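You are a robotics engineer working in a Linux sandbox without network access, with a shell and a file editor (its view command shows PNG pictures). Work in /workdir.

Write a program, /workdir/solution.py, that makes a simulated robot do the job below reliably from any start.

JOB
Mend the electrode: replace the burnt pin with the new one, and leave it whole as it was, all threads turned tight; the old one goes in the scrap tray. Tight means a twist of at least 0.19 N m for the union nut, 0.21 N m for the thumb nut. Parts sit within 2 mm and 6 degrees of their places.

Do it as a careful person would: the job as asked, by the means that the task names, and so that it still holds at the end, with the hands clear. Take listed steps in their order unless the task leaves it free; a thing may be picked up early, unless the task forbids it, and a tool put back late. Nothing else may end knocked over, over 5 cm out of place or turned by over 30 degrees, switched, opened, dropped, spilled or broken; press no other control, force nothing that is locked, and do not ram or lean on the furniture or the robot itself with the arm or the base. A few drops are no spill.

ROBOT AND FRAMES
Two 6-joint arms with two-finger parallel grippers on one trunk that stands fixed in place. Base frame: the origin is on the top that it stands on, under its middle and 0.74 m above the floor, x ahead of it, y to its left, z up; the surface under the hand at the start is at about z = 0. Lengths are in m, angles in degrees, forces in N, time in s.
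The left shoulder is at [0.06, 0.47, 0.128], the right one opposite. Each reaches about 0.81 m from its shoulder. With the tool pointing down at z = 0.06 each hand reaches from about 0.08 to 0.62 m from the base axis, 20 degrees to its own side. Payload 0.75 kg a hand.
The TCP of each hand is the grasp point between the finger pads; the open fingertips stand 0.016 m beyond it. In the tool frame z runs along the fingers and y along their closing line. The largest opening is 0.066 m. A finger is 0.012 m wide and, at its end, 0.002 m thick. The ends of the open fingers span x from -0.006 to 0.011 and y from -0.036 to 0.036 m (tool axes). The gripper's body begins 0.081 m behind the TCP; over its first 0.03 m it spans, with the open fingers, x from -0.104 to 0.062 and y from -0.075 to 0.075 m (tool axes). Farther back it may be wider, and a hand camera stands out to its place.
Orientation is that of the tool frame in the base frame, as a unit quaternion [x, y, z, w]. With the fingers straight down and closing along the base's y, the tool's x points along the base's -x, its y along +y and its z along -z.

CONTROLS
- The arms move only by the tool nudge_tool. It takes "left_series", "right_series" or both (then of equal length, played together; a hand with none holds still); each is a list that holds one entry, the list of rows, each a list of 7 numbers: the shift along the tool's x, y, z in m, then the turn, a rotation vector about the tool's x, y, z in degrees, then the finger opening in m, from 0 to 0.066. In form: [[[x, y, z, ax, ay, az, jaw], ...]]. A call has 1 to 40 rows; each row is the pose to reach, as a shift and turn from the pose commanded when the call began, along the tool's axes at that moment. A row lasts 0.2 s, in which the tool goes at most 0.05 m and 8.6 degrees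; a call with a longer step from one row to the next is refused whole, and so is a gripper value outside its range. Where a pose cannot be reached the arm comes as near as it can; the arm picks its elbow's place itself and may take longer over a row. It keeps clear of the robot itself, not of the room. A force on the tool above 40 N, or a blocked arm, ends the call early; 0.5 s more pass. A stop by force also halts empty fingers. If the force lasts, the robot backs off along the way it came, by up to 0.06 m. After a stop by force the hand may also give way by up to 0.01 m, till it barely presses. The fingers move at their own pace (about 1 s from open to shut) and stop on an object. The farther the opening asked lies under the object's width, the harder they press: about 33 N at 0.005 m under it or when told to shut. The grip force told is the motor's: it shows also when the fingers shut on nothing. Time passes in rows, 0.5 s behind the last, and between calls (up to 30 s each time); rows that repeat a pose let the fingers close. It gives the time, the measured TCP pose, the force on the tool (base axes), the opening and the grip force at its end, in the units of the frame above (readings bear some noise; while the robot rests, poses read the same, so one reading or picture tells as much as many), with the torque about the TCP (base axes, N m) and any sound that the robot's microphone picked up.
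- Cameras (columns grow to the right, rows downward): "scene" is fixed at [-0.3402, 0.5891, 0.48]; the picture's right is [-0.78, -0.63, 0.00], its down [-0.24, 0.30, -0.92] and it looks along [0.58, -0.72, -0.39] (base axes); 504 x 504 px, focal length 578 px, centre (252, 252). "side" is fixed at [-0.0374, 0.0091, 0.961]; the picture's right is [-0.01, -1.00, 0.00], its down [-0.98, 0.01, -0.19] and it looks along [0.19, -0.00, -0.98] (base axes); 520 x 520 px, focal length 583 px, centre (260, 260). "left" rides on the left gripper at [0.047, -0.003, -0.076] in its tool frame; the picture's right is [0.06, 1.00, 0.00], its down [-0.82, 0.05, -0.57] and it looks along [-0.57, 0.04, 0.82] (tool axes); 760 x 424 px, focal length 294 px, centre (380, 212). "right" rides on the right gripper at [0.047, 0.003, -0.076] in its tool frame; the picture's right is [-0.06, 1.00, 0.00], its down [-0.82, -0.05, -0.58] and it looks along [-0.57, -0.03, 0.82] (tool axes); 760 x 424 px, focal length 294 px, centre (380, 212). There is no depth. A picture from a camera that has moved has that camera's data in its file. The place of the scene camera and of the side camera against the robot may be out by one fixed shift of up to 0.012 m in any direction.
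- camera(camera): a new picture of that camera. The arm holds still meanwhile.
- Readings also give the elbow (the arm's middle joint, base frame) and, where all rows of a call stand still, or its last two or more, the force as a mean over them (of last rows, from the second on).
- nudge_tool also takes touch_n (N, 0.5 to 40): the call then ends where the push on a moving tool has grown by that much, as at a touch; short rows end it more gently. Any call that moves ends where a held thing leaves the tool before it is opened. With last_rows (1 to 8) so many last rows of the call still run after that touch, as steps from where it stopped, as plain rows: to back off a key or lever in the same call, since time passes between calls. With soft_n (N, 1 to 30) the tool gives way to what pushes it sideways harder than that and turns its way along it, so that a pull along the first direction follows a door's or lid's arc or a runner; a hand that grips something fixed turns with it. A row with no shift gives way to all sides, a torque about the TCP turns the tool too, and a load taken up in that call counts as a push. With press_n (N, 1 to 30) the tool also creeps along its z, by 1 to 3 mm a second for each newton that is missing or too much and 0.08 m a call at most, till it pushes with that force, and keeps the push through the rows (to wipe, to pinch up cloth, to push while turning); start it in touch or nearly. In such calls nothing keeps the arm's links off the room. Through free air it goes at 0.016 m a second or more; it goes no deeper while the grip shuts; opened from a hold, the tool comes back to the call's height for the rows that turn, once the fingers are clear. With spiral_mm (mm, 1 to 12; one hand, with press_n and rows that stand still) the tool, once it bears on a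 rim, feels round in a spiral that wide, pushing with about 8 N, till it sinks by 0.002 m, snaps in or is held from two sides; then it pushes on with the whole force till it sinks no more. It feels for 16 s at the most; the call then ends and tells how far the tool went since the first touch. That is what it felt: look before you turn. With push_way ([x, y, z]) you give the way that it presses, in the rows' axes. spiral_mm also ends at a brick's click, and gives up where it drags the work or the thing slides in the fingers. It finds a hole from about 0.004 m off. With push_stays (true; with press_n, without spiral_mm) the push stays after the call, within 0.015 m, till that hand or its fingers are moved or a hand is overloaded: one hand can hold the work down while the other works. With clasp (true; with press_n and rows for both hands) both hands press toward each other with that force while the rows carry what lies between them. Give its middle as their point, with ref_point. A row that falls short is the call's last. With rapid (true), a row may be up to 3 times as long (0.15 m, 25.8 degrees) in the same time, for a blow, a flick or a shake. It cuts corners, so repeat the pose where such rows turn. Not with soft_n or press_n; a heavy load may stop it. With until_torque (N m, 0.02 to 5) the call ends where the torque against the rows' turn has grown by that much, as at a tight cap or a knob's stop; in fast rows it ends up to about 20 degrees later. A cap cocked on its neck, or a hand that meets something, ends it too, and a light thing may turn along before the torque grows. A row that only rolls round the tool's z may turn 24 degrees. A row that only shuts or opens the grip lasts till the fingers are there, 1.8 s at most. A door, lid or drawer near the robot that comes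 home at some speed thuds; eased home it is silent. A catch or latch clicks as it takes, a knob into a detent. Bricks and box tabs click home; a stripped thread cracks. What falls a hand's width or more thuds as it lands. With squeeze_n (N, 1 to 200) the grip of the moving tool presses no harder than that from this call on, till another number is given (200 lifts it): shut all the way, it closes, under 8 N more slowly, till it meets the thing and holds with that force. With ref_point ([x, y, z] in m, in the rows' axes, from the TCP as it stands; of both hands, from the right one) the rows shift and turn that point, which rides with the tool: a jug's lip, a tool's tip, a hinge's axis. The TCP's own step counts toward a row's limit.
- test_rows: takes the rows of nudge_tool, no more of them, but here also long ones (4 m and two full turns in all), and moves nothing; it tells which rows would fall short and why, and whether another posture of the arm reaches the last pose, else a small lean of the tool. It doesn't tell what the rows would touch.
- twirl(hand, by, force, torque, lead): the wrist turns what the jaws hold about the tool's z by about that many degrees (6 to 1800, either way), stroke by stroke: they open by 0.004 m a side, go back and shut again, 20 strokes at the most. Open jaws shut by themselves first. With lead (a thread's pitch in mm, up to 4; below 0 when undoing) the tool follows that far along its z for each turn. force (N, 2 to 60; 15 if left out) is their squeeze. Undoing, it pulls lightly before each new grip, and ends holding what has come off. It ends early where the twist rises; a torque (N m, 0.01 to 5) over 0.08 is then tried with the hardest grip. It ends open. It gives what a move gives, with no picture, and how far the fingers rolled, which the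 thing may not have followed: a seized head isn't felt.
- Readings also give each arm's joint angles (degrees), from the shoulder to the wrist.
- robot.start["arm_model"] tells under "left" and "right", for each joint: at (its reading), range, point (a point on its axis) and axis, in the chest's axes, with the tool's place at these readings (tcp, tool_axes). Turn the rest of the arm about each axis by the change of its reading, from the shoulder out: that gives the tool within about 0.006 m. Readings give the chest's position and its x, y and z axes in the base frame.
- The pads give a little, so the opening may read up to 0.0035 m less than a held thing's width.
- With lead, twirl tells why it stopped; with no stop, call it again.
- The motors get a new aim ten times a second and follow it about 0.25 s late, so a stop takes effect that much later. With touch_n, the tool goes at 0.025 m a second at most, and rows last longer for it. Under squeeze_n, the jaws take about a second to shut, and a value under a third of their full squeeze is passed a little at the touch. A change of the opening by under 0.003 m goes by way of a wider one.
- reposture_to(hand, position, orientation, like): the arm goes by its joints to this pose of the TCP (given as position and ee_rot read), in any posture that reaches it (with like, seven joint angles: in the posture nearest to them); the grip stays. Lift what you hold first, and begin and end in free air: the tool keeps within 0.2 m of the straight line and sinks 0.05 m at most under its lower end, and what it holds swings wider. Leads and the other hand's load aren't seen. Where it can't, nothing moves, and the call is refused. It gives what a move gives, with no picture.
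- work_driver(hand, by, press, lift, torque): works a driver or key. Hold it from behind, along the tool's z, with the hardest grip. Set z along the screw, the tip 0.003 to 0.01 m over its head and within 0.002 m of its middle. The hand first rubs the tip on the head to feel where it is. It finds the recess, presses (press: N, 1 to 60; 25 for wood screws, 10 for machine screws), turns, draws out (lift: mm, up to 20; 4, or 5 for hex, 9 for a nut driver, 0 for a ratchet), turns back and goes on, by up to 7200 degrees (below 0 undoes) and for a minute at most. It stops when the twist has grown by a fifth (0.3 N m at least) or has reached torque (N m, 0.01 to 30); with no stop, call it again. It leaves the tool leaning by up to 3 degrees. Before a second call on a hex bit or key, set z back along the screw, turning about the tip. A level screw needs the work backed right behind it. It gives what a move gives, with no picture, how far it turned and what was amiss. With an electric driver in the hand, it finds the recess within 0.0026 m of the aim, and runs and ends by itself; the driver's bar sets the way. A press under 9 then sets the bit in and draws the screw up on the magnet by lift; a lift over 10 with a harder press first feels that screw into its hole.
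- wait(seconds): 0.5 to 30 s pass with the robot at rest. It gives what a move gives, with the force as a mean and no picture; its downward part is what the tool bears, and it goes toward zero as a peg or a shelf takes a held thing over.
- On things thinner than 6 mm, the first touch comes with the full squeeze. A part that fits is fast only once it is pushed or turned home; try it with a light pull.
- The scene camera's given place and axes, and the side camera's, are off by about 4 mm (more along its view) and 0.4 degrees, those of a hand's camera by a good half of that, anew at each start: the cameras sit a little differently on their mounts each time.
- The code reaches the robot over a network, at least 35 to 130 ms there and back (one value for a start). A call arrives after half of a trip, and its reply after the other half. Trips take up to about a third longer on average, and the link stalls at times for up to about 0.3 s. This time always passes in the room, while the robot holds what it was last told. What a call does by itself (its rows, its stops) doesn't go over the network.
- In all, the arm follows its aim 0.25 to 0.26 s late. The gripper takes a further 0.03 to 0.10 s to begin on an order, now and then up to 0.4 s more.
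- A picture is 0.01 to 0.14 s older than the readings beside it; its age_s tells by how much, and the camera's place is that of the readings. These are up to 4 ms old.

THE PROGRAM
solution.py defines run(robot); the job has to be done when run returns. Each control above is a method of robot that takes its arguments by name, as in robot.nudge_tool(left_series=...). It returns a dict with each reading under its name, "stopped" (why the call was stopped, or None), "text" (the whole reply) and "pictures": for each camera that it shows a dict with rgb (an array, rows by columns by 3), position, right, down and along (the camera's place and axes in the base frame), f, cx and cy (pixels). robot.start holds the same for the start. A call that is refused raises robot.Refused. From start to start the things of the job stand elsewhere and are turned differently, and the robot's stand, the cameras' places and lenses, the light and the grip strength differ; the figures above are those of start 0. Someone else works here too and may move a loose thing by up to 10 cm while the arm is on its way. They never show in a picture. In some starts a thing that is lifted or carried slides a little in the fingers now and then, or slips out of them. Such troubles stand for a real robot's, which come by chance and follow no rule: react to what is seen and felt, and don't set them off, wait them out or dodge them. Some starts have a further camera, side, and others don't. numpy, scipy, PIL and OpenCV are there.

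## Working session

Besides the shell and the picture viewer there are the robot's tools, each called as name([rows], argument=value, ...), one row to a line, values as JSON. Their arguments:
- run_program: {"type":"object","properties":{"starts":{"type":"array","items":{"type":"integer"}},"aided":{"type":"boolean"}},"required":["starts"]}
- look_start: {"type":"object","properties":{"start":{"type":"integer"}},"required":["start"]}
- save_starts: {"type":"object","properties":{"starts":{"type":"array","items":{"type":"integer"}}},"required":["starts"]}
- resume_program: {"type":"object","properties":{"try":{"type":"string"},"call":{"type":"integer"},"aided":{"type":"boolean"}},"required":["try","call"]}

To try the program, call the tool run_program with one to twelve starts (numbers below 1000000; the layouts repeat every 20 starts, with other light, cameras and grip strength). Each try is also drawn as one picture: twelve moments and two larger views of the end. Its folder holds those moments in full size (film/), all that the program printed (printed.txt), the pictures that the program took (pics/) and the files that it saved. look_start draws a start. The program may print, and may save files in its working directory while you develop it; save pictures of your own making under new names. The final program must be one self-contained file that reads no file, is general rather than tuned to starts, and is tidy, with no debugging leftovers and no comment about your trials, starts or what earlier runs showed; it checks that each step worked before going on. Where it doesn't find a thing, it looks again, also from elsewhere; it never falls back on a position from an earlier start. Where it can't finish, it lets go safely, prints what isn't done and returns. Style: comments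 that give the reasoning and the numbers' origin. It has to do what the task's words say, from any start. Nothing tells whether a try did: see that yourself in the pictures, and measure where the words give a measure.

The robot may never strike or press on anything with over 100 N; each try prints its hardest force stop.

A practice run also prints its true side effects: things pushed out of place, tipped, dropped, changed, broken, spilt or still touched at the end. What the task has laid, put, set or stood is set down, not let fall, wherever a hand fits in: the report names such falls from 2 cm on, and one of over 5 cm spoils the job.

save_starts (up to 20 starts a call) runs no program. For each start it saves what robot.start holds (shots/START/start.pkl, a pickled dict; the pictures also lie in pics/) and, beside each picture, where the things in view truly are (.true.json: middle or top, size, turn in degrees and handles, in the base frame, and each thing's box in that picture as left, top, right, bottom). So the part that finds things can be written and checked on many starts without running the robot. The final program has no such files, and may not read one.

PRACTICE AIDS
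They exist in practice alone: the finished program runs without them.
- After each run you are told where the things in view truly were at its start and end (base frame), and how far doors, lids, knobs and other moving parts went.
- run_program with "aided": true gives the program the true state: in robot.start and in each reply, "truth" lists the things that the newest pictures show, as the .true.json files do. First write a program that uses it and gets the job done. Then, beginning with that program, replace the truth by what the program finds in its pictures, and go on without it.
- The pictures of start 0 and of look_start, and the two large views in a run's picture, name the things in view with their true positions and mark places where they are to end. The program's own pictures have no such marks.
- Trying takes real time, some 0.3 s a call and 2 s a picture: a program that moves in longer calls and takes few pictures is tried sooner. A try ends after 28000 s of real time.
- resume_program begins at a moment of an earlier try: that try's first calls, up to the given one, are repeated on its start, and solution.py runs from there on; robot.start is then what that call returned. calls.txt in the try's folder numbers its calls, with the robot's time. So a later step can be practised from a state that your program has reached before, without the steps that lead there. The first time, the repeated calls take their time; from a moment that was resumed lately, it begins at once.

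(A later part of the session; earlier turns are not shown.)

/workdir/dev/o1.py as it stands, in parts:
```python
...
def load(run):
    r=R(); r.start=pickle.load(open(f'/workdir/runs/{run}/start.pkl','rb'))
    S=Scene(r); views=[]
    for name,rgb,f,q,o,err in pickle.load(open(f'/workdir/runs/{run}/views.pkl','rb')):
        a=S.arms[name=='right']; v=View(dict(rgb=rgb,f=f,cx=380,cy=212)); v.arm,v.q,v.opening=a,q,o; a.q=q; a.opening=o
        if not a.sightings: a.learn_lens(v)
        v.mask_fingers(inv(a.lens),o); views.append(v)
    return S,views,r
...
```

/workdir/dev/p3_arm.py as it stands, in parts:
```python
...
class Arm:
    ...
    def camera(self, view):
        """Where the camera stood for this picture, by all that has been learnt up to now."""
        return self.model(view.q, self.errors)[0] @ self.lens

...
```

run_program(starts=[206,207,208,209,210,211,212,213,214,215,216,223])

```text
start 206: the program ran to its end; ended at 1086 s after 457 calls; force stops 0; side effects: none; picture: runs/041_start206/film.png
truly, at the start (base frame, m): new pin middle [0.21, -0.19, 0.037], turned -90.0 degrees; copper electrode face middle [0.15, 0.0, 0.074], turned -90.0 degrees; spatter guard middle [0.15, 0.0, 0.077], turned -90.0 degrees; union nut middle [0.15, 0.0, 0.061], turned -90.0 degrees; thumb nut middle [0.15, 0.058, 0.091], turned -90.0 degrees; thumb nut middle [0.15, -0.058, 0.091], turned -90.0 degrees; burnt pin middle [0.15, 0.0, 0.073], turned -90.0 degrees; scrap tray top [0.21, 0.26, 0.004], turned -87.0 degrees; leaflet middle [0.464, -0.111, 0.133], turned -81.0 degrees; scrap tray middle [0.21, 0.26, 0.014], turned -87.0 degrees
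truly, at the end (base frame, m): new pin middle [0.15, 0.0, 0.073], turned -81.0 degrees; copper electrode face middle [0.15, 0.0, 0.074], turned -90.0 degrees; spatter guard middle [0.15, 0.0, 0.077], turned 90.0 degrees; union nut middle [0.15, 0.0, 0.061], turned 9.0 degrees; thumb nut middle [0.15, 0.058, 0.091], turned 172.0 degrees; thumb nut middle [0.15, -0.058, 0.091], turned -10.0 degrees; burnt pin middle [0.209, 0.262, 0.037], turned -90.0 degrees; scrap tray top [0.21, 0.26, 0.004], turned -87.0 degrees; scrap tray middle [0.21, 0.26, 0.014], turned -87.0 degrees; leaflet middle [0.464, -0.111, 0.133], turned -81.0 degrees
The electrode is mended, and the burnt pin is in the scrap tray.

start 207: the program ran to its end; ended at 1069 s after 446 calls; force stops 0; side effects: none; picture: runs/041_start207/film.png
truly, at the start (base frame, m): new pin middle [0.21, -0.19, 0.037], turned -90.0 degrees; copper electrode face middle [0.15, 0.0, 0.074], turned -90.0 degrees; spatter guard middle [0.15, 0.0, 0.077], turned -90.0 degrees; union nut middle [0.15, 0.0, 0.061], turned -90.0 degrees; thumb nut middle [0.15, 0.058, 0.091], turned -90.0 degrees; thumb nut middle [0.15, -0.058, 0.091], turned -90.0 degrees; burnt pin middle [0.15, 0.0, 0.073], turned -90.0 degrees; scrap tray top [0.21, 0.26, 0.004], turned -87.0 degrees; leaflet middle [0.388, -0.088, 0.133], turned -102.0 degrees; scrap tray middle [0.21, 0.26, 0.014], turned -87.0 degrees
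truly, at the end (base frame, m): new pin middle [0.15, 0.0, 0.073], turned -147.0 degrees; copper electrode face middle [0.15, 0.0, 0.074], turned -92.0 degrees; spatter guard middle [0.15, 0.0, 0.077], turned -90.0 degrees; union nut middle [0.15, 0.0, 0.061], turned 53.0 degrees; thumb nut middle [0.15, 0.058, 0.091], turned 114.0 degrees; thumb nut middle [0.15, -0.058, 0.091], turned 171.0 degrees; burnt pin middle [0.211, 0.262, 0.037], turned -88.0 degrees; scrap tray top [0.21, 0.26, 0.004], turned -87.0 degrees; scrap tray middle [0.21, 0.26, 0.014], turned -87.0 degrees; leaflet middle [0.388, -0.088, 0.133], turned -102.0 degrees
The electrode is mended, and the burnt pin is in the scrap tray.

start 208: the program ran to its end; ended at 1032 s after 427 calls; force stops 0; side effects: none; picture: runs/041_start208/film.png
truly, at the start (base frame, m): new pin middle [0.09, 0.19, 0.037], turned 90.0 degrees; copper electrode face middle [0.15, 0.0, 0.074], turned 90.0 degrees; spatter guard middle [0.15, 0.0, 0.077], turned 90.0 degrees; union nut middle [0.15, 0.0, 0.061], turned 90.0 degrees; thumb nut middle [0.15, -0.058, 0.091], turned 90.0 degrees; thumb nut middle [0.15, 0.058, 0.091], turned 90.0 degrees; burnt pin middle [0.15, 0.0, 0.073], turned 90.0 degrees; scrap tray top [0.09, -0.26, 0.004], turned 93.0 degrees; scrap tray middle [0.09, -0.26, 0.014], turned 93.0 degrees
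truly, at the end (base frame, m): new pin middle [0.15, 0.0, 0.073], turned 90.0 degrees; copper electrode face middle [0.15, 0.0, 0.074], turned 0.0 degrees; spatter guard middle [0.15, 0.0, 0.077], turned 90.0 degrees; union nut middle [0.15, 0.0, 0.061], turned -103.0 degrees; thumb nut middle [0.15, -0.058, 0.091], turned -40.0 degrees; thumb nut middle [0.15, 0.058, 0.091], turned -10.0 degrees; burnt pin middle [0.09, -0.261, 0.037], turned 90.0 degrees; scrap tray top [0.09, -0.26, 0.004], turned 93.0 degrees; scrap tray middle [0.09, -0.26, 0.014], turned 93.0 degrees
The electrode is mended, and the burnt pin is in the scrap tray.

start 209: the program ran to its end; ended at 601 s after 213 calls; force stops 0; side effects: nutel nut on the floor; picture: runs/041_start209/film.png
truly, at the start (base frame, m): new pin middle [0.21, -0.19, 0.037], turned -90.0 degrees; copper electrode face middle [0.15, 0.0, 0.074], turned -90.0 degrees; spatter guard middle [0.15, 0.0, 0.077], turned -90.0 degrees; union nut middle [0.15, 0.0, 0.061], turned -90.0 degrees; thumb nut middle [0.15, 0.058, 0.091], turned -90.0 degrees; thumb nut middle [0.15, -0.058, 0.091], turned -90.0 degrees; burnt pin middle [0.15, 0.0, 0.073], turned -90.0 degrees; scrap tray top [0.21, 0.26, 0.004], turned -87.0 degrees; leaflet middle [0.455, -0.013, 0.133], turned -107.0 degrees; scrap tray middle [0.21, 0.26, 0.014], turned -87.0 degrees
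truly, at the end (base frame, m): new pin middle [0.21, -0.19, 0.037], turned -90.0 degrees; copper electrode face middle [0.15, 0.0, 0.074], turned -90.0 degrees; spatter guard middle [0.15, 0.0, 0.077], turned -90.0 degrees; union nut middle [0.15, 0.0, 0.061], turned -90.0 degrees; thumb nut middle [0.187, 0.137, 0.009], turned -138.0 degrees; thumb nut middle [-0.056, -0.586, -0.731], turned -175.0 degrees; burnt pin middle [0.15, 0.0, 0.073], turned -90.0 degrees; scrap tray top [0.21, 0.26, 0.004], turned -87.0 degrees; scrap tray middle [0.21, 0.26, 0.014], turned -87.0 degrees; leaflet middle [0.455, -0.013, 0.133], turned -107.0 degrees
the thumb nut slipped out of the right hand; trying again
the thumb nut is nowhere to be seen; trying again
the thumb nut is nowhere to be seen; trying again
the thumb nut is nowhere to be seen; trying again
the thumb nut is nowhere to be seen; trying again
Stopped: gave up on the thumb nut. Not done: lay aside thumb nut, lay aside spatter guard, lay aside union nut, lay aside electrode face, lay aside sleeve, scrap burnt pin, install new pin, install sleeve, install electrode face, install union nut, install spatter guard, install thumb nut, install thumb nut, scrap burnt pin.

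start 210: the program ran to its end; ended at 1109 s after 454 calls; force stops 0; side effects: none; picture: runs/041_start210/film.png
truly, at the start (base frame, m): new pin middle [0.21, -0.19, 0.037], turned -90.0 degrees; copper electrode face middle [0.15, 0.0, 0.074], turned -90.0 degrees; spatter guard middle [0.15, 0.0, 0.077], turned -90.0 degrees; union nut middle [0.15, 0.0, 0.061], turned -90.0 degrees; thumb nut middle [0.15, 0.058, 0.091], turned -90.0 degrees; thumb nut middle [0.15, -0.058, 0.091], turned -90.0 degrees; burnt pin middle [0.15, 0.0, 0.073], turned -90.0 degrees; scrap tray top [0.21, 0.26, 0.004], turned -87.0 degrees; leaflet middle [0.43, -0.093, 0.133], turned -74.0 degrees; scrap tray middle [0.21, 0.26, 0.014], turned -87.0 degrees
truly, at the end (base frame, m): new pin middle [0.15, 0.0, 0.073], turned -91.0 degrees; copper electrode face middle [0.15, 0.0, 0.074], turned -90.0 degrees; spatter guard middle [0.15, 0.0, 0.077], turned -90.0 degrees; union nut middle [0.15, 0.0, 0.061], turned 67.0 degrees; thumb nut middle [0.15, 0.058, 0.091], turned 175.0 degrees; thumb nut middle [0.15, -0.058, 0.091], turned -7.0 degrees; burnt pin middle [0.209, 0.262, 0.037], turned -88.0 degrees; scrap tray top [0.21, 0.26, 0.004], turned -87.0 degrees; scrap tray middle [0.21, 0.26, 0.014], turned -87.0 degrees; leaflet middle [0.43, -0.093, 0.133], turned -74.0 degrees
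The electrode is mended, and the burnt pin is in the scrap tray.

start 211: the program ran to its end; ended at 1180 s after 467 calls; force stops 0; side effects: none; picture: runs/041_start211/film.png
truly, at the start (base frame, m): new pin middle [0.21, -0.19, 0.037], turned -90.0 degrees; copper electrode face middle [0.15, 0.0, 0.074], turned -90.0 degrees; spatter guard middle [0.15, 0.0, 0.077], turned -90.0 degrees; union nut middle [0.15, 0.0, 0.061], turned -90.0 degrees; thumb nut middle [0.15, 0.058, 0.091], turned -90.0 degrees; thumb nut middle [0.15, -0.058, 0.091], turned -90.0 degrees; burnt pin middle [0.15, 0.0, 0.073], turned -90.0 degrees; scrap tray top [0.21, 0.26, 0.004], turned -87.0 degrees; leaflet middle [0.42, 0.102, 0.133], turned -95.0 degrees; scrap tray middle [0.21, 0.26, 0.014], turned -87.0 degrees
truly, at the end (base frame, m): new pin middle [0.15, 0.0, 0.073], turned -91.0 degrees; copper electrode face middle [0.15, 0.0, 0.074], turned -91.0 degrees; spatter guard middle [0.15, 0.0, 0.077], turned -90.0 degrees; union nut middle [0.15, 0.0, 0.061], turned -37.0 degrees; thumb nut middle [0.15, 0.058, 0.091], turned 175.0 degrees; thumb nut middle [0.15, -0.058, 0.091], turned -62.0 degrees; burnt pin middle [0.21, 0.262, 0.037], turned -94.0 degrees; scrap tray top [0.21, 0.26, 0.004], turned -87.0 degrees; scrap tray middle [0.21, 0.26, 0.014], turned -87.0 degrees; leaflet middle [0.42, 0.102, 0.133], turned -95.0 degrees
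the union nut slipped out of the right hand; trying again
The electrode is mended, and the burnt pin is in the scrap tray.

start 212: the program ran to its end; ended at 1103 s after 446 calls; force stops 0; side effects: none; picture: runs/041_start212/film.png
truly, at the start (base frame, m): new pin middle [0.04, 0.19, 0.037], turned 90.0 degrees; copper electrode face middle [0.1, 0.0, 0.074], turned 90.0 degrees; spatter guard middle [0.1, 0.0, 0.077], turned 90.0 degrees; union nut middle [0.1, 0.0, 0.061], turned 90.0 degrees; thumb nut middle [0.1, -0.058, 0.091], turned 90.0 degrees; thumb nut middle [0.1, 0.058, 0.091], turned 90.0 degrees; burnt pin middle [0.1, 0.0, 0.073], turned 90.0 degrees; scrap tray top [0.04, -0.26, 0.004], turned 93.0 degrees; scrap tray middle [0.04, -0.26, 0.014], turned 93.0 degrees
truly, at the end (base frame, m): new pin middle [0.1, 0.0, 0.073], turned 90.0 degrees; copper electrode face middle [0.1, 0.0, 0.074], turned 90.0 degrees; spatter guard middle [0.1, 0.0, 0.077], turned 90.0 degrees; union nut middle [0.1, 0.0, 0.061], turned -108.0 degrees; thumb nut middle [0.1, -0.058, 0.091], turned -7.0 degrees; thumb nut middle [0.1, 0.058, 0.091], turned 0.0 degrees; burnt pin middle [0.039, -0.259, 0.037], turned 87.0 degrees; scrap tray top [0.04, -0.26, 0.004], turned 93.0 degrees; scrap tray middle [0.04, -0.26, 0.014], turned 93.0 degrees
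The electrode is mended, and the burnt pin is in the scrap tray.

start 213: the program ran to its end; ended at 1045 s after 433 calls; force stops 0; side effects: none; picture: runs/041_start213/film.png
truly, at the start (base frame, m): new pin middle [0.21, -0.19, 0.037], turned -90.0 degrees; copper electrode face middle [0.15, 0.0, 0.074], turned -90.0 degrees; spatter guard middle [0.15, 0.0, 0.077], turned -90.0 degrees; union nut middle [0.15, 0.0, 0.061], turned -90.0 degrees; thumb nut middle [0.15, 0.058, 0.091], turned -90.0 degrees; thumb nut middle [0.15, -0.058, 0.091], turned -90.0 degrees; burnt pin middle [0.15, 0.0, 0.073], turned -90.0 degrees; scrap tray top [0.21, 0.26, 0.004], turned -87.0 degrees; leaflet middle [0.358, -0.111, 0.133], turned -97.0 degrees; scrap tray middle [0.21, 0.26, 0.014], turned -87.0 degrees
truly, at the end (base frame, m): new pin middle [0.15, 0.0, 0.073], turned 150.0 degrees; copper electrode face middle [0.15, 0.0, 0.074], turned -88.0 degrees; spatter guard middle [0.15, 0.0, 0.077], turned -90.0 degrees; union nut middle [0.15, 0.0, 0.061], turned 76.0 degrees; thumb nut middle [0.15, 0.058, 0.091], turned 168.0 degrees; thumb nut middle [0.15, -0.058, 0.091], turned 120.0 degrees; burnt pin middle [0.209, 0.261, 0.037], turned -91.0 degrees; scrap tray top [0.21, 0.26, 0.004], turned -87.0 degrees; scrap tray middle [0.21, 0.26, 0.014], turned -87.0 degrees; leaflet middle [0.358, -0.111, 0.133], turned -97.0 degrees
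The electrode is mended, and the burnt pin is in the scrap tray.

start 214: the program ran to its end; ended at 1107 s after 447 calls; force stops 0; side effects: none; picture: runs/041_start214/film.png
truly, at the start (base frame, m): new pin middle [0.21, -0.19, 0.037], turned -90.0 degrees; copper electrode face middle [0.15, 0.0, 0.074], turned -90.0 degrees; spatter guard middle [0.15, 0.0, 0.077], turned -90.0 degrees; union nut middle [0.15, 0.0, 0.061], turned -90.0 degrees; thumb nut middle [0.15, 0.058, 0.091], turned -90.0 degrees; thumb nut middle [0.15, -0.058, 0.091], turned -90.0 degrees; burnt pin middle [0.15, 0.0, 0.073], turned -90.0 degrees; scrap tray top [0.152, 0.155, 0.004], turned -159.0 degrees; leaflet middle [0.377, 0.106, 0.133], turned -81.0 degrees; scrap tray middle [0.152, 0.155, 0.014], turned -159.0 degrees
truly, at the end (base frame, m): new pin middle [0.15, 0.0, 0.073], turned -91.0 degrees; copper electrode face middle [0.15, 0.0, 0.074], turned -90.0 degrees; spatter guard middle [0.15, 0.0, 0.077], turned -90.0 degrees; union nut middle [0.15, 0.0, 0.061], turned -129.0 degrees; thumb nut middle [0.15, 0.058, 0.091], turned 173.0 degrees; thumb nut middle [0.15, -0.058, 0.091], turned 179.0 degrees; burnt pin middle [0.151, 0.155, 0.037], turned -92.0 degrees; scrap tray top [0.152, 0.155, 0.004], turned -159.0 degrees; scrap tray middle [0.152, 0.155, 0.014], turned -159.0 degrees; leaflet middle [0.377, 0.106, 0.133], turned -81.0 degrees
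The electrode is mended, and the burnt pin is in the scrap tray.

start 215: the program ran to its end; ended at 1301 s after 515 calls; force stops 0; side effects: none; picture: runs/041_start215/film.png
truly, at the start (base frame, m): new pin middle [0.21, -0.19, 0.037], turned -90.0 degrees; copper electrode face middle [0.15, 0.0, 0.074], turned -90.0 degrees; spatter guard middle [0.15, 0.0, 0.077], turned -90.0 degrees; union nut middle [0.15, 0.0, 0.061], turned -90.0 degrees; thumb nut middle [0.15, 0.058, 0.091], turned -90.0 degrees; thumb nut middle [0.15, -0.058, 0.091], turned -90.0 degrees; burnt pin middle [0.15, 0.0, 0.073], turned -90.0 degrees; scrap tray top [0.152, 0.156, 0.004], turned -14.0 degrees; leaflet middle [0.461, -0.028, 0.133], turned -75.0 degrees; scrap tray middle [0.152, 0.156, 0.014], turned -14.0 degrees
truly, at the end (base frame, m): new pin middle [0.15, 0.0, 0.073], turned -91.0 degrees; copper electrode face middle [0.15, 0.0, 0.074], turned -89.0 degrees; spatter guard middle [0.15, 0.0, 0.077], turned -90.0 degrees; union nut middle [0.15, 0.0, 0.061], turned 70.0 degrees; thumb nut middle [0.15, 0.058, 0.091], turned 114.0 degrees; thumb nut middle [0.15, -0.058, 0.091], turned -167.0 degrees; burnt pin middle [0.152, 0.155, 0.037], turned -96.0 degrees; scrap tray top [0.152, 0.156, 0.004], turned -14.0 degrees; scrap tray middle [0.152, 0.156, 0.014], turned -14.0 degrees; leaflet middle [0.461, -0.028, 0.133], turned -75.0 degrees
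the thumb nut slipped out of the right hand; trying again
the electrode face slipped out of the right hand; trying again
The electrode is mended, and the burnt pin is in the scrap tray.

start 216: the program ran to its end; ended at 1147 s after 457 calls; force stops 0; side effects: none; picture: runs/041_start216/film.png
truly, at the start (base frame, m): new pin middle [0.21, -0.19, 0.037], turned -90.0 degrees; copper electrode face middle [0.15, 0.0, 0.074], turned -90.0 degrees; spatter guard middle [0.15, 0.0, 0.077], turned -90.0 degrees; union nut middle [0.15, 0.0, 0.061], turned -90.0 degrees; thumb nut middle [0.15, 0.058, 0.091], turned -90.0 degrees; thumb nut middle [0.15, -0.058, 0.091], turned -90.0 degrees; burnt pin middle [0.15, 0.0, 0.073], turned -90.0 degrees; scrap tray top [0.21, 0.26, 0.004], turned -87.0 degrees; leaflet middle [0.429, -0.023, 0.133], turned -80.0 degrees; scrap tray middle [0.21, 0.26, 0.014], turned -87.0 degrees
truly, at the end (base frame, m): new pin middle [0.15, 0.0, 0.073], turned -90.0 degrees; copper electrode face middle [0.15, 0.0, 0.074], turned -96.0 degrees; spatter guard middle [0.15, 0.0, 0.077], turned -90.0 degrees; union nut middle [0.15, 0.0, 0.061], turned 69.0 degrees; thumb nut middle [0.15, 0.058, 0.091], turned 147.0 degrees; thumb nut middle [0.15, -0.058, 0.091], turned 171.0 degrees; burnt pin middle [0.206, 0.261, 0.037], turned -94.0 degrees; scrap tray top [0.21, 0.26, 0.004], turned -87.0 degrees; scrap tray middle [0.21, 0.26, 0.014], turned -87.0 degrees; leaflet middle [0.429, -0.023, 0.133], turned -80.0 degrees
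The electrode is mended, and the burnt pin is in the scrap tray.

start 223: the program ran to its end; ended at 1072 s after 432 calls; force stops 0; side effects: none; picture: runs/041_start223/film.png
truly, at the start (base frame, m): new pin middle [0.21, -0.19, 0.037], turned -90.0 degrees; copper electrode face middle [0.15, 0.0, 0.074], turned -90.0 degrees; spatter guard middle [0.15, 0.0, 0.077], turned -90.0 degrees; union nut middle [0.15, 0.0, 0.061], turned -90.0 degrees; thumb nut middle [0.15, 0.058, 0.091], turned -90.0 degrees; thumb nut middle [0.15, -0.058, 0.091], turned -90.0 degrees; burnt pin middle [0.15, 0.0, 0.073], turned -90.0 degrees; scrap tray top [0.21, 0.26, 0.004], turned -87.0 degrees; leaflet middle [0.424, -0.037, 0.133], turned -103.0 degrees; scrap tray middle [0.21, 0.26, 0.014], turned -87.0 degrees
truly, at the end (base frame, m): new pin middle [0.15, 0.0, 0.073], turned -90.0 degrees; copper electrode face middle [0.15, 0.001, 0.074], turned -88.0 degrees; spatter guard middle [0.15, 0.0, 0.077], turned -90.0 degrees; union nut middle [0.15, 0.0, 0.061], turned 44.0 degrees; thumb nut middle [0.15, 0.058, 0.091], turned 172.0 degrees; thumb nut middle [0.15, -0.058, 0.091], turned 108.0 degrees; burnt pin middle [0.208, 0.262, 0.037], turned -87.0 degrees; scrap tray top [0.21, 0.26, 0.004], turned -87.0 degrees; scrap tray middle [0.21, 0.26, 0.014], turned -87.0 degrees; leaflet middle [0.424, -0.037, 0.133], turned -103.0 degrees
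The electrode is mended, and the burnt pin is in the scrap tray.
```

View /workdir/runs/041_start209/film.png

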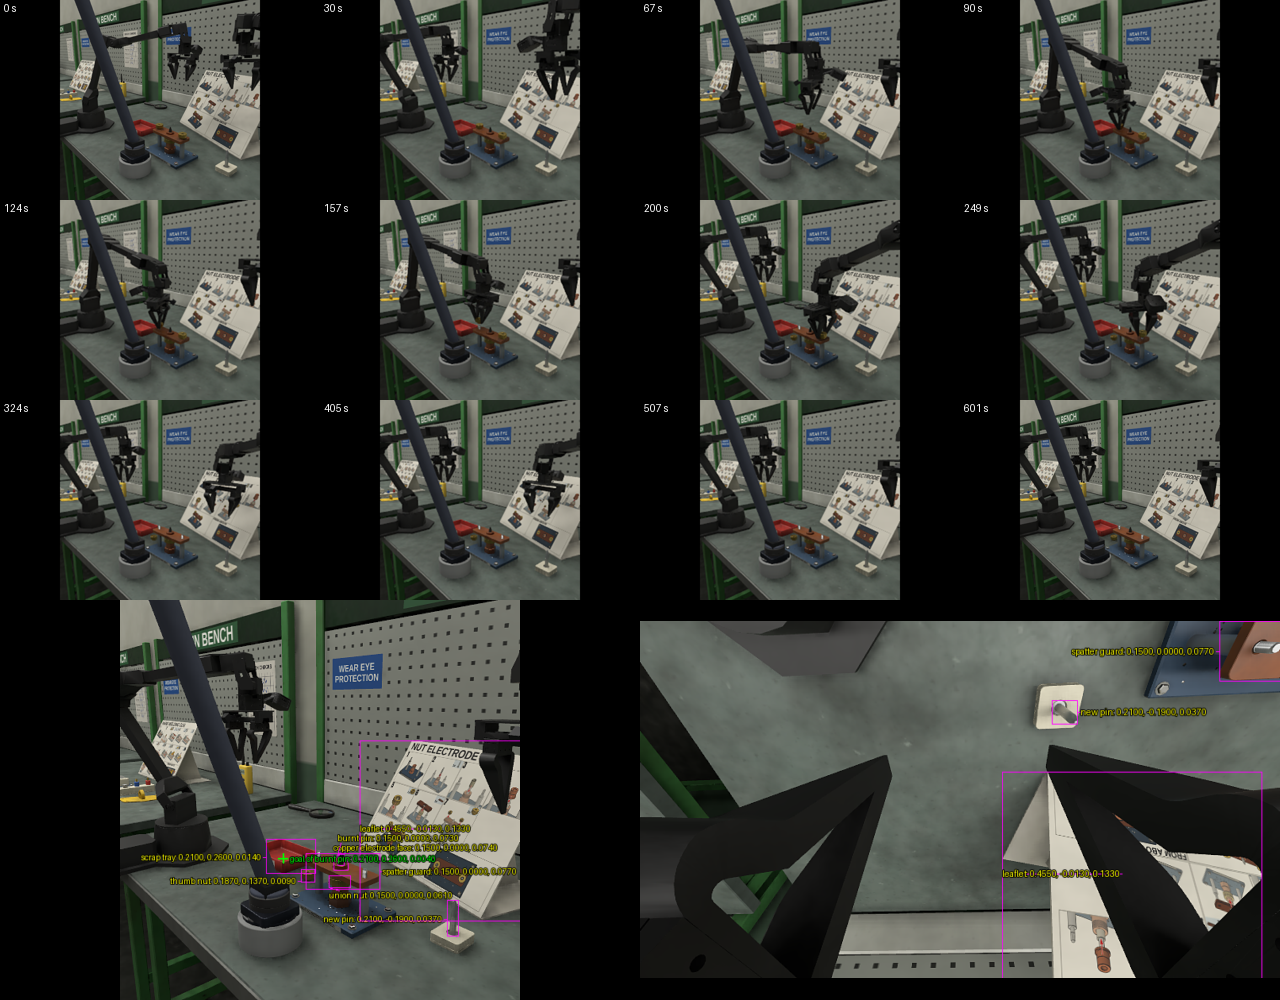

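```bash
cd /workdir && sed -n 1,110p runs/041_start209/calls.txt | cut -c1-220; ls runs/041_start209/pics | head -50
```

```text
1 3.7 s nudge_tool
2 7.1 s nudge_tool
3 11.6 s nudge_tool
4 11.7 s camera
5 14.4 s nudge_tool
6 14.5 s camera
7 17.2 s nudge_tool
8 17.2 s camera
9 22.3 s nudge_tool
10 26.8 s nudge_tool
11 26.9 s camera
12 29.6 s nudge_tool
13 29.7 s camera
14 32.4 s nudge_tool
15 32.4 s camera
16 45.0 s nudge_tool
17 45.0 s camera
18 50.8 s nudge_tool
19 50.9 s camera
20 54.3 s nudge_tool
21 54.4 s camera
22 58.3 s nudge_tool
23 58.4 s camera
24 62.0 s nudge_tool
25 66.7 s nudge_tool
26 66.8 s camera
27 72.4 s nudge_tool
28 72.5 s camera
29 75.9 s nudge_tool
30 76.0 s camera
31 78.5 s nudge_tool
32 78.6 s camera
33 82.4 s nudge_tool
34 84.0 s nudge_tool
35 85.4 s nudge_tool
36 88.9 s nudge_tool
37 90.3 s nudge_tool
38 94.3 s nudge_tool
39 98.7 s nudge_tool
40 102.7 s nudge_tool
41 106.7 s nudge_tool
42 110.7 s nudge_tool
43 115.2 s nudge_tool
44 119.2 s nudge_tool
45 123.5 s nudge_tool
46 127.5 s nudge_tool
47 131.5 s nudge_tool
48 135.6 s nudge_tool
49 140.1 s nudge_tool
50 144.1 s nudge_tool
51 146.5 s nudge_tool
52 148.9 s nudge_tool
53 150.7 s nudge_tool
54 152.1 s nudge_tool
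55 153.2 s nudge_tool
56 155.6 s nudge_tool
57 157.4 s nudge_tool
58 162.9 s nudge_tool
59 163.0 s camera
60 165.9 s nudge_tool
61 167.1 s nudge_tool
62 170.3 s nudge_tool
63 172.5 s nudge_tool
64 172.6 s camera
65 177.5 s nudge_tool
66 181.8 s nudge_tool
67 181.9 s camera
68 185.8 s nudge_tool
69 187.3 s nudge_tool
70 189.1 s nudge_tool
71 190.5 s nudge_tool
72 191.9 s nudge_tool
73 195.9 s nudge_tool
74 199.7 s nudge_tool
75 203.7 s nudge_tool
76 207.7 s nudge_tool
77 211.7 s nudge_tool
78 216.0 s nudge_tool
79 220.0 s nudge_tool
80 224.2 s nudge_tool
81 228.2 s nudge_tool
82 232.2 s nudge_tool
83 236.2 s nudge_tool
84 240.1 s nudge_tool
85 244.2 s nudge_tool
86 246.3 s nudge_tool
87 248.9 s nudge_tool
88 252.2 s nudge_tool
89 253.6 s nudge_tool
90 255.0 s nudge_tool
91 256.4 s nudge_tool
92 257.6 s nudge_tool
93 259.8 s nudge_tool
94 261.8 s nudge_tool
95 270.3 s nudge_tool
96 271.9 s nudge_tool
97 274.3 s nudge_tool
98 279.7 s nudge_tool
99 279.8 s camera
100 284.4 s nudge_tool
101 284.5 s camera
102 289.6 s nudge_tool
103 289.7 s camera
104 294.7 s nudge_tool
105 294.8 s camera
106 299.7 s nudge_tool
107 299.8 s camera
108 304.9 s nudge_tool
109 305.0 s camera
110 312.3 s nudge_tool
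000_left.json
000_left.png
000_right.json
000_right.png
000_scene.json
000_scene.png
000_side.json
000_side.png
005_left.json
005_left.png
008_left.json
008_left.png
010_left.json
010_left.png
014_right.json
014_right.png
017_right.json
017_right.png
019_right.json
019_right.png
022_right.json
022_right.png
025_right.json
025_right.png
027_right.json
027_right.png
030_right.json
030_right.png
034_left.json
034_left.png
037_left.json
037_left.png
039_left.json
039_left.png
042_left.json
042_left.png
079_left.json
079_left.png
085_left.json
085_left.png
089_right.json
089_right.png
128_right.json
128_right.png
130_right.json
130_right.png
133_right.json
133_right.png
135_right.json
135_right.png
```

```bash
cd /workdir && cp solution.py dev/final_v3.txt && cat > solution.py <<'EOF'
import numpy as np
def show(tag, r):
    print(tag, 'clock', r.get('clock'), 'pos', r['right_position'], 'open', r['right_opening'], 'stopped', r.get('stopped'))
    for t in r.get('truth', []) or []:
        if 'thumb' in str(t.get('name', t)):
            print('    ', {k: v for k, v in t.items() if k not in ('box',)})
def run(robot):
    show('start', robot.start)
    print(robot.start['text'][:1500])
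    for i in range(14):
        for cam in ('side',):
            r = robot.camera(camera=cam)
            show(cam, r)
    r = robot.camera(camera='scene'); show('scene', r)
EOF
```

```text
(no output)
```

resume_program(try="041_start209", call=95, aided=true)

```text
start 209: the program crashed; ended at 270 s after 1 calls; force stops 0; side effects: nutel nut on the floor; picture: runs/042_start209/film.png
truly, at the start (base frame, m): new pin middle [0.21, -0.19, 0.037], turned -90.0 degrees; copper electrode face middle [0.15, 0.0, 0.074], turned -90.0 degrees; spatter guard middle [0.15, 0.0, 0.077], turned -90.0 degrees; union nut middle [0.15, 0.0, 0.061], turned -90.0 degrees; thumb nut middle [0.15, 0.058, 0.091], turned -90.0 degrees; thumb nut middle [0.15, -0.058, 0.091], turned -90.0 degrees; burnt pin middle [0.15, 0.0, 0.073], turned -90.0 degrees; scrap tray top [0.21, 0.26, 0.004], turned -87.0 degrees; leaflet middle [0.455, -0.013, 0.133], turned -107.0 degrees; scrap tray middle [0.21, 0.26, 0.014], turned -87.0 degrees
truly, at the end (base frame, m): new pin middle [0.21, -0.19, 0.037], turned -90.0 degrees; copper electrode face middle [0.15, 0.0, 0.074], turned -90.0 degrees; spatter guard middle [0.15, 0.0, 0.077], turned -90.0 degrees; union nut middle [0.15, 0.0, 0.061], turned -90.0 degrees; thumb nut middle [0.187, 0.137, 0.009], turned -138.0 degrees; burnt pin middle [0.15, 0.0, 0.073], turned -90.0 degrees; scrap tray top [0.21, 0.26, 0.004], turned -87.0 degrees; scrap tray middle [0.21, 0.26, 0.014], turned -87.0 degrees; leaflet middle [0.455, -0.013, 0.133], turned -107.0 degrees
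start clock 270.3 pos [0.1225, -0.0933, 0.1084] open 0.0 stopped stopped in row 32 (right hand): the held thing left the tool; the commanded pose is now the measured one
     {'name': 'thumb nut', 'centre': [0.187, 0.137, 0.009], 'size': [0.028, 0.028, 0.018], 'yaw': -138.0, 'tilt': 0, 'foot_top_z': [0.0, 0.018]}
     {'name': 'thumb nut', 'centre': [0.061, -0.345, 0.014], 'size': [0.028, 0.028, 0.018], 'yaw': -121.0, 'tilt': 90, 'foot_top_z': [-0.002, 0.03]}
clock: 270.3
left_position: [0.164, 0.3161, 0.2484]
left_ee_rot: [0.0, 1.0, -0.008, 0.008]
left_force: [-0.8, -0.4, -0.2]
left_wrist_torque: [0.04, 0.02, 0.01]
left_opening: 0.0655
left_grip_force: 0.2
left_joint angles: [56.2, -33.6, 0.0, 116.5, -0.2, 95.8, 56.2]
left_elbow: [-0.005, 0.5671, 0.411]
right_position: [0.1225, -0.0933, 0.1084]
right_ee_rot: [0.846, -0.533, -0.013, -0.005]
right_force: [-0.6, -5.5, -1.3]
right_wrist_torque: [-0.13, 0.13, -0.01]
right_opening: 0.0
right_grip_force: 25.8
right_joint angles: [80.0, 7.7, 0.0, 103.7, 1.2, 67.6, -36.1]
right_elbow: [0.0771, -0.3719, 0.417]
right joints allow a turn about the tool's z of: [210.0, -140.0]
chest position: [-0.0, -0.0001, 0.1279]
chest axes: [[1.0, 0.0, 0.0], [0.0, 1.0, 0.0], [0.0, 0.0, 1.0]]
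stopped in row 32 (right hand): the held thing left the tool; the commanded pose is now the measured one
Traceback (most recent call last):
  File "solution.py", line 13, in run
    show(cam, r)
    ~~~~^^^^^^^^
  File "solution.py", line 3, in show
    print(tag, 'clock', r.get('clock'), 'pos', r['right_position'], 'open', r['right_opening'], 'stopped', r.get('stopped'))
                                               ~^^^^^^^^^^^^^^^^^^
KeyError: 'right_position'
```

```bash
cd /workdir && cp dev/final_v3.txt solution.py && cat dev/hooks.py dev/dbg.py dev/t_drop2.py dev/t_res.py; ls runs | tr '\n' ' '
```

```text
G={}
def P(*a): print(G['r'].n,f"{G['r'].clock:.0f}s",*a)
def hook(cls,name,after=None,before=None):
    f=getattr(cls,name)
    def g(s,*a,**k):
        b=before(s,*a,**k) if before else None
        r=f(s,*a,**k)
        if after: after(s,r,b,*a,**k)
        return r
    setattr(cls,name,g)
def base(job):
    # world frame -> true base frame, from the jig's true pose
    if 'jig' not in G: return inv(job.trunk.T)
    y=min((np.pi/2,-np.pi/2),key=lambda y:abs(wrap(y-yaw_of(job.jig.T))))
    return upright([*G['jig'][:2],0],y)@inv(job.jig.T)
def vs(job,thing,T=None):
    T=thing.T if T is None else T
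    p=apply(base(job)@T,thing.middle); t=truth(G['r'],thing.name,p)
    s=f'{thing.name} at {p*1000} tilt {tilt_of(T)/DEG:.1f}'
    if t: s+=f" err {(p-t['centre'])*1000} true tilt {t['tilt']} yaw {t['yaw']}"
    return s
def snap(view):
    job=G['job']; a=view.arm
    open(f'v_{G["r"].n}.pkl','wb').write(dumps(dict(n=G['r'].n,arm=a.name,rgb=view.rgb,f=view.f,q=view.q,opening=view.opening,errors=a.errors,lens=a.lens,camera=a.camera(view),
        things=[(t.name,t.T) for t in job.things],holding=a.holding and job.things.index(a.holding),in_hand=a.in_hand,truth=G['r'].truth,base=base(job) if job.jig.T is not None else None)))
hook(Arm,'look',lambda s,r,b:snap(r))
def keep(s,r,b,*a,**k): G['fit']=r
hook(View,'match',keep)
hook(Scene,'sight',lambda s,r,b,view,*a:P('sight',view.arm.name,f"{G['fit'].share:.2f} {G['fit'].count}",(view.arm.tool-b)[:3,3]*1000),lambda s,view,*a:view.arm.tool)
hook(Scene,'measure',lambda s,r,b,view,thing:P('measure',r,f"{G['fit'].share:.2f} {G['fit'].count}",vs(s,thing),'moved',(thing.T-b)[:3,3]*1000),lambda s,view,thing:thing.T)
hook(Scene,'inspect',lambda s,r,b,thing,place:P('inspect',r,apply(base(s),place)*1000,vs(s,thing) if r else ''))
hook(Scene,'likely_places',None,lambda s,thing,was:P('SEARCH',vs(s,thing,was)))
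hook(Scene,'calibrate',lambda s,r,b,arm:P('calibrated',arm.name,'zero',arm.errors[:6]/DEG,'jig in base',(inv(twist(arm.errors[8:14]))@s.jig.T)[:2,3]*1000,'by trunk',(inv(s.trunk.T)@s.jig.T)[:2,3]*1000))
def ch(s,r,b,view):
    a=view.arm; x=untwist(a.in_hand@pose([0,0,a.holding.belly]) @inv(b@pose([0,0,a.holding.belly])))
    bl=np.array([0,0,a.holding.belly])
    P('hold',f"{G['fit'].share:.2f} {G['fit'].count}",'belly',apply(a.in_hand,bl)*1000,'shift',(apply(a.in_hand,bl)-apply(b,bl))*1000,'turn',x[3:]/DEG,vs(s,a.holding,a.tool@a.in_hand))
hook(Job,'check_hold',ch,lambda s,view:view.arm.in_hand)
hook(Job,'close_on',lambda s,r,b,arm,part:P('closed',arm.name,part.name,round(arm.opening*1000,1),'yaw',round(yaw_of(arm.tool)/DEG),'lean',round(180-tilt_of(arm.tool)/DEG),'belly',apply(arm.in_hand,np.array([0,0,part.belly]))*1000))
hook(Job,'lower',lambda s,r,b,arm,tool:P('lower',r,'entry miss',b*1000,'end miss',arm.miss(tool)[0]*1000,'F',arm.reply[arm.name+'_force']),lambda s,arm,tool:arm.miss(tool)[0][:2])
hook(Scene,'seated',lambda s,r,b,view,part:P('seated',r,f"{G['fit'].share:.2f} {G['fit'].count}",vs(s,part,G['fit'].T)))
hook(Job,'stroke',lambda s,r,b,arm:P('stroke',np.array(r)/DEG))
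def rl(s,r,b,angle,jaw,*a,**k):
    if jaw==0: P('roll',round(angle/DEG,1),'did',round((s.rolled-b)/DEG,1),'T',s.torque,'o',round(s.opening*1000,1),'tool',apply(base(G['job']),s.tool[:3,3])*1000)
hook(Arm,'roll',rl,lambda s,*a,**k:s.rolled)
def run(robot):
    robot=G['r']=Spy(robot); t0=time.time(); out=sys.stdout; sys.stdout=open('dev.txt','w',buffering=1)
    try:
        if RESUME_STATE:
            job,first,jig=restore(robot); G['job']=job
            if jig: G['jig']=jig
        else:
            t=truth(robot,'spatter guard')
            if t: G['jig']=t['centre']
            job=G['job']=Job(robot); job.survey(); first=0; job.plan=[(f.__name__,p) for f,p in job.steps()]
            P('surveyed',vs(job,job.tray),vs(job,job.new_pin))
        main(robot,job,first)
    except Exception: print(traceback.format_exc())
    finally:
        print('real',round(time.time()-t0),'cpu',round(time.process_time()))
        pickle.dump(robot.log,open('log.pkl','wb'))
        sys.stdout.close(); sys.stdout=out; L=open('dev.txt').read().split('\n')
        print(sum('trying again' in l for l in L),'retries;',sum('SEARCH' in l for l in L),'searches;',' | '.join(l[:80] for l in L[-4:] if l))
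def main(robot,job,first):
    for k,(name,part) in enumerate(job.plan):
        if k<first: continue
        checkpoint(robot,(job,k,G.get('jig'))); P('=====',k,name,part.name)
        job.do(getattr(job,name),part)
    job.rest(job.busy); P('DONE')


import pickle, base64, zlib, time, sys, io, copyreg, traceback, functools
np.set_printoptions(precision=1, suppress=True, linewidth=250)
class Spy:
    """dev only: counts and logs calls"""
    def __init__(s, robot):
        s._r=robot; s.start=robot.start; s.Refused=robot.Refused; s.n=RESUME_CALL; s.log=[]; s.truth=robot.start.get('truth'); s.clock=0
    def __getattr__(s,name):
        if name.startswith('_'): raise AttributeError(name)
        def f(**k):
            r=getattr(s._r,name)(**k)
            s.n+=1
            s.truth=r.get('truth',s.truth); s.clock=r.get('clock',s.clock)
            s.log.append((s.n,name,k,{a:b for a,b in r.items() if a not in('pictures',)}))
            if r.get('stopped'): print(s.n,'STOPPED',r['stopped'][:90])
            for l in r.get('text','').split('\n'):
                if 'heard' in l or 'short' in l: print(s.n,'TEXT',l[:200])
            return r
        return f
def truth(robot,name,near=None):
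    name={'sleeve':'insulating sleeve','electrode face':'copper electrode face'}.get(name,name)
    L=[t for t in robot.truth or [] if t['name']==name and 'centre' in t]
    if not L: return None
    return min(L,key=lambda t:np.linalg.norm(np.array(t['centre'][:2])-near[:2])) if near is not None else L[0]
class _P(pickle.Pickler):
    def persistent_id(s,o):
        if isinstance(o,Spy): return 'spy'
        if isinstance(o,type) and globals().get(o.__name__) is o and o.__module__==Spy.__module__: return 'cls:'+o.__name__
    def reducer_override(s,o):
        if type(o).__module__==Spy.__module__ and not isinstance(o,type) and globals().get(type(o).__name__) is type(o):
            return (copyreg._reconstructor,(type(o),object,None),o.__dict__)
        return NotImplemented
def dumps(state):
    b=io.BytesIO(); _P(b).dump(state); return zlib.compress(b.getvalue(),1)
def loads(data,robot=None):
    class U(pickle.Unpickler):
        def persistent_load(s,i): return robot if i=='spy' else globals()[i[4:]]
    return U(io.BytesIO(zlib.decompress(data))).load()
def checkpoint(robot,state):
    open(f'ck_{robot.n}.pkl','wb').write(dumps(state)); print('checkpoint',robot.n)
def restore(robot):
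    return loads(base64.b64decode(RESUME_STATE),robot)
# dev: let parts go at a random point of a carry, while moving
_rng=np.random.default_rng(int(time.time()*1000)%100000); G['drop']=None
_send=Arm.send
def _sd(s,commands,**k):
    if G['drop'] and s.holding and commands:
        last=s.chain(s.q)[0][:3,3]
        for i,q in enumerate(commands):
            p=s.chain(q)[0][:3,3]; G['drop']-=np.linalg.norm(p-last); last=p
            if G['drop']<=0:
                G['drop']=None
                if i>8: _send(s,commands[:i-8],**k); commands=commands[i-8:]; i=8
                back=inv(s.chain(s.command)[0]); rows=[]; w=min(s.opening+0.008,0.066)
                use=(commands+[commands[-1]]*3)[:i+3]
                for j,c in enumerate(use):
                    x=untwist(back@s.chain(c)[0]); rows.append([*x[:3],*x[3:]/DEG,w if j>=i else 0])
                P('DROP',vs(G['job'],s.holding,s.model(q,s.errors)[0]@s.in_hand)[:70])
                s.jaw=0
                s.take(s.robot.nudge_tool(**{s.name+'_series':[np.array(rows,float).tolist()]})); s.command=use[-1].copy()
                s.take(s.robot.nudge_tool(**{s.name+'_series':[[[0,0,0,0,0,0,0]]*2]}))
                raise Slipped('dropped '+s.holding.name)
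    return _send(s,commands,**k)
Arm.send=_sd
hook(Job,'stand_up',lambda s,r,b,arm,part:P('stood',vs(s,part)),lambda s,arm,part:P('STAND_UP',vs(s,part)))
hook(Job,'drag_out',None,lambda s,arm,part:P('DRAG',vs(s,part)))
def main(robot,job,first):
    lost=[]
    for k,(name,part) in enumerate(job.plan):
        if k<first or part in lost: continue
        checkpoint(robot,(job,k,G.get('jig'))); P('=====',k,name,part.name)
        G['drop']=_rng.uniform(0.04,0.18) if _rng.random()<0.55 else None
        fails=[]
        def step(part):
            try: return getattr(job,name)(part)
            except Trouble as t:
                if 'nowhere' in str(t):
                    fails.append(t)
                    if len(fails)==2: raise KeyError
                raise
        try: job.do(step,part)
        except (KeyError,Trouble) as e:
            P('LOST',part.name,repr(e)); lost.append(part); part.T=pose([5,5,0])
    job.leave(); P('DONE',[p.name for p in lost])
hook(Job,'stand_up',lambda s,r,b,arm,part:P('stood',vs(s,part)),lambda s,arm,part:P('STAND_UP',vs(s,part)))
hook(Job,'drag_out',None,lambda s,arm,part:P('DRAG',vs(s,part)))
def main(robot,job,first):
    for arm in job.arms:
        arm.take(robot.start); arm.lose_track()
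    arm=job.busy=min(job.arms,key=lambda a:a.tool[2,3]); arm.set_jaw(0.03); job.withdraw(arm)
    name,part=job.plan[first]; part.astray=True
    job.do(getattr(job,name),part)
    job.leave(); P('DONE')
002_start0 003_start0 003_start1 003_start7 004_start0 005_start0 006_start0 007_start0 008_start0 009_start0 010_start0 011_start0 012_start0 012_start1 012_start12 012_start14 012_start15 012_start17 012_start2 012_start3 012_start5 012_start6 012_start8 012_start9 013_start1 013_start14 013_start2 013_start9 014_start14 015_start14 016_start14 017_start1 018_start1 018_start12 018_start14 018_start2 018_start5 018_start9 019_start10 019_start15 019_start17 019_start3 019_start4 019_start8 020_start106 020_start111 020_start113 020_start116 020_start118 020_start119 021_start11 021_start113 021_start16 021_start18 021_start19 021_start33 022_start28 022_start33 022_start35 022_start37 023_start28 023_start33 023_start35 023_start37 024_start22 024_start25 024_start32 024_start33 025_start22 025_start25 025_start32 025_start33 026_start22 027_start22 028_start22 028_start25 028_start32 028_start33 029_start22 029_start25 029_start32 029_start33 030_start33 031_start25 032_start22 032_start25 032_start32 032_start33 033_start32 034_start41 034_start42 034_start45 034_start53 034_start54 034_start57 035_start45 036_start43 036_start48 036_start52 036_start55 037_start43 038_start52 039_start43 040_start200 040_start201 040_start202 040_start203 040_start204 040_start205 041_start206 041_start207 041_start208 041_start209 041_start210 041_start211 041_start212 041_start213 041_start214 041_start215 041_start216 041_start223 042_start209 
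```

```bash
cd /workdir && cat > /tmp/yaws.py <<'EOF'
import sys,glob,json,numpy as np
for run in sys.argv[1:]:
    print(run)
    for f in sorted(glob.glob(f'runs/{run}/pics/*_[lr]*.json')):
        if 'true' in f: continue
        d=json.load(open(f))
        if 'position' not in d: print(d.keys()); break
        r=np.array(d['right']); 
        print('  ',f.split('/')[-1], np.round(d['position'],3), 'yaw', round(np.degrees(np.arctan2(-r[0],r[1]))))
EOF
python3 /tmp/yaws.py 041_start206
```

```text
041_start206
   000_left.json [0.271 0.152 0.331] yaw 3
   000_right.json [ 0.269 -0.156  0.332] yaw -3
   005_left.json [0.138 0.387 0.346] yaw -87
   008_left.json [0.139 0.285 0.344] yaw -87
   010_left.json [0.138 0.186 0.346] yaw -86
   014_right.json [ 0.138 -0.388  0.345] yaw 87
   017_right.json [ 0.139 -0.286  0.344] yaw 87
   019_right.json [ 0.137 -0.185  0.344] yaw 86
   022_right.json [ 0.125 -0.041  0.26 ] yaw 49
   025_right.json [0.139 0.038 0.238] yaw -71
   027_right.json [0.107 0.003 0.225] yaw -11
   030_right.json [ 0.167 -0.183  0.179] yaw -13
   034_left.json [0.136 0.043 0.253] yaw -57
   037_left.json [ 0.134 -0.041  0.234] yaw 63
   039_left.json [ 0.109 -0.001  0.211] yaw 3
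   042_left.json [0.111 0.056 0.215] yaw 3
   082_left.json [0.1   0.173 0.112] yaw -88
   090_left.json [0.101 0.17  0.141] yaw -88
   094_right.json [ 0.109 -0.055  0.224] yaw -12
   130_right.json [ 0.066 -0.152  0.116] yaw 16
   141_right.json [ 0.068 -0.152  0.145] yaw 16
   143_right.json [ 0.148 -0.051  0.211] yaw 82
   152_right.json [ 0.251 -0.065  0.11 ] yaw 81
   162_left.json [ 0.265 -0.057  0.13 ] yaw 97
   166_right.json [0.115 0.004 0.191] yaw -12
   190_right.json [0.11  0.002 0.23 ] yaw -11
   192_right.json [ 0.02  -0.077  0.119] yaw -44
   200_right.json [ 0.02  -0.078  0.145] yaw -43
   202_right.json [0.109 0.004 0.211] yaw -11
   214_right.json [0.109 0.002 0.234] yaw -12
   216_right.json [ 0.138 -0.104  0.123] yaw -44
   224_right.json [ 0.138 -0.104  0.151] yaw -43
   226_right.json [0.109 0.003 0.206] yaw -12
   237_right.json [0.109 0.003 0.24 ] yaw -12
   239_right.json [ 0.178 -0.118  0.127] yaw -14
   245_right.json [ 0.177 -0.118  0.154] yaw -14
   249_left.json [0.215 0.312 0.206] yaw -88
   251_left.json [ 0.114 -0.003  0.21 ] yaw 4
   260_left.json [0.17  0.263 0.159] yaw 2
   267_left.json [0.212 0.314 0.211] yaw -87
   269_left.json [0.171 0.262 0.174] yaw 3
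   272_right.json [ 0.166 -0.185  0.176] yaw -13
   280_right.json [ 0.168 -0.184  0.134] yaw -14
   284_right.json [0.11  0.002 0.208] yaw -12
   290_right.json [0.109 0.003 0.217] yaw -12
   292_right.json [ 0.177 -0.118  0.156] yaw -13
   296_right.json [ 0.179 -0.118  0.111] yaw -14
   300_right.json [0.109 0.002 0.229] yaw -11
   311_right.json [0.11  0.003 0.207] yaw -12
   313_right.json [ 0.137 -0.104  0.155] yaw -44
   320_right.json [ 0.139 -0.103  0.107] yaw -45
   324_right.json [0.109 0.001 0.223] yaw -11
   334_right.json [0.11  0.003 0.214] yaw -12
   337_right.json [ 0.02  -0.078  0.147] yaw -44
   344_right.json [ 0.021 -0.077  0.101] yaw -44
   348_right.json [0.109 0.003 0.222] yaw -11
   379_right.json [0.11  0.002 0.202] yaw -12
   382_left.json [ 0.266 -0.056  0.133] yaw 97
   386_left.json [ 0.266 -0.056  0.09 ] yaw 97
   392_left.json [0.149 0.046 0.212] yaw -83
   404_left.json [0.151 0.047 0.214] yaw -83
   407_right.json [ 0.067 -0.154  0.142] yaw 16
   414_right.json [ 0.067 -0.153  0.1  ] yaw 15
   419_right.json [ 0.109 -0.054  0.213] yaw -12
   459_right.json [ 0.108 -0.054  0.23 ] yaw -12
   462_left.json [0.102 0.169 0.14 ] yaw -88
   465_left.json [0.101 0.172 0.097] yaw -88
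   469_left.json [0.111 0.059 0.202] yaw 3
   506_left.json [0.112 0.057 0.22 ] yaw 3
   508_left.json [0.215 0.312 0.211] yaw -87
   510_left.json [0.172 0.26  0.173] yaw 2
```

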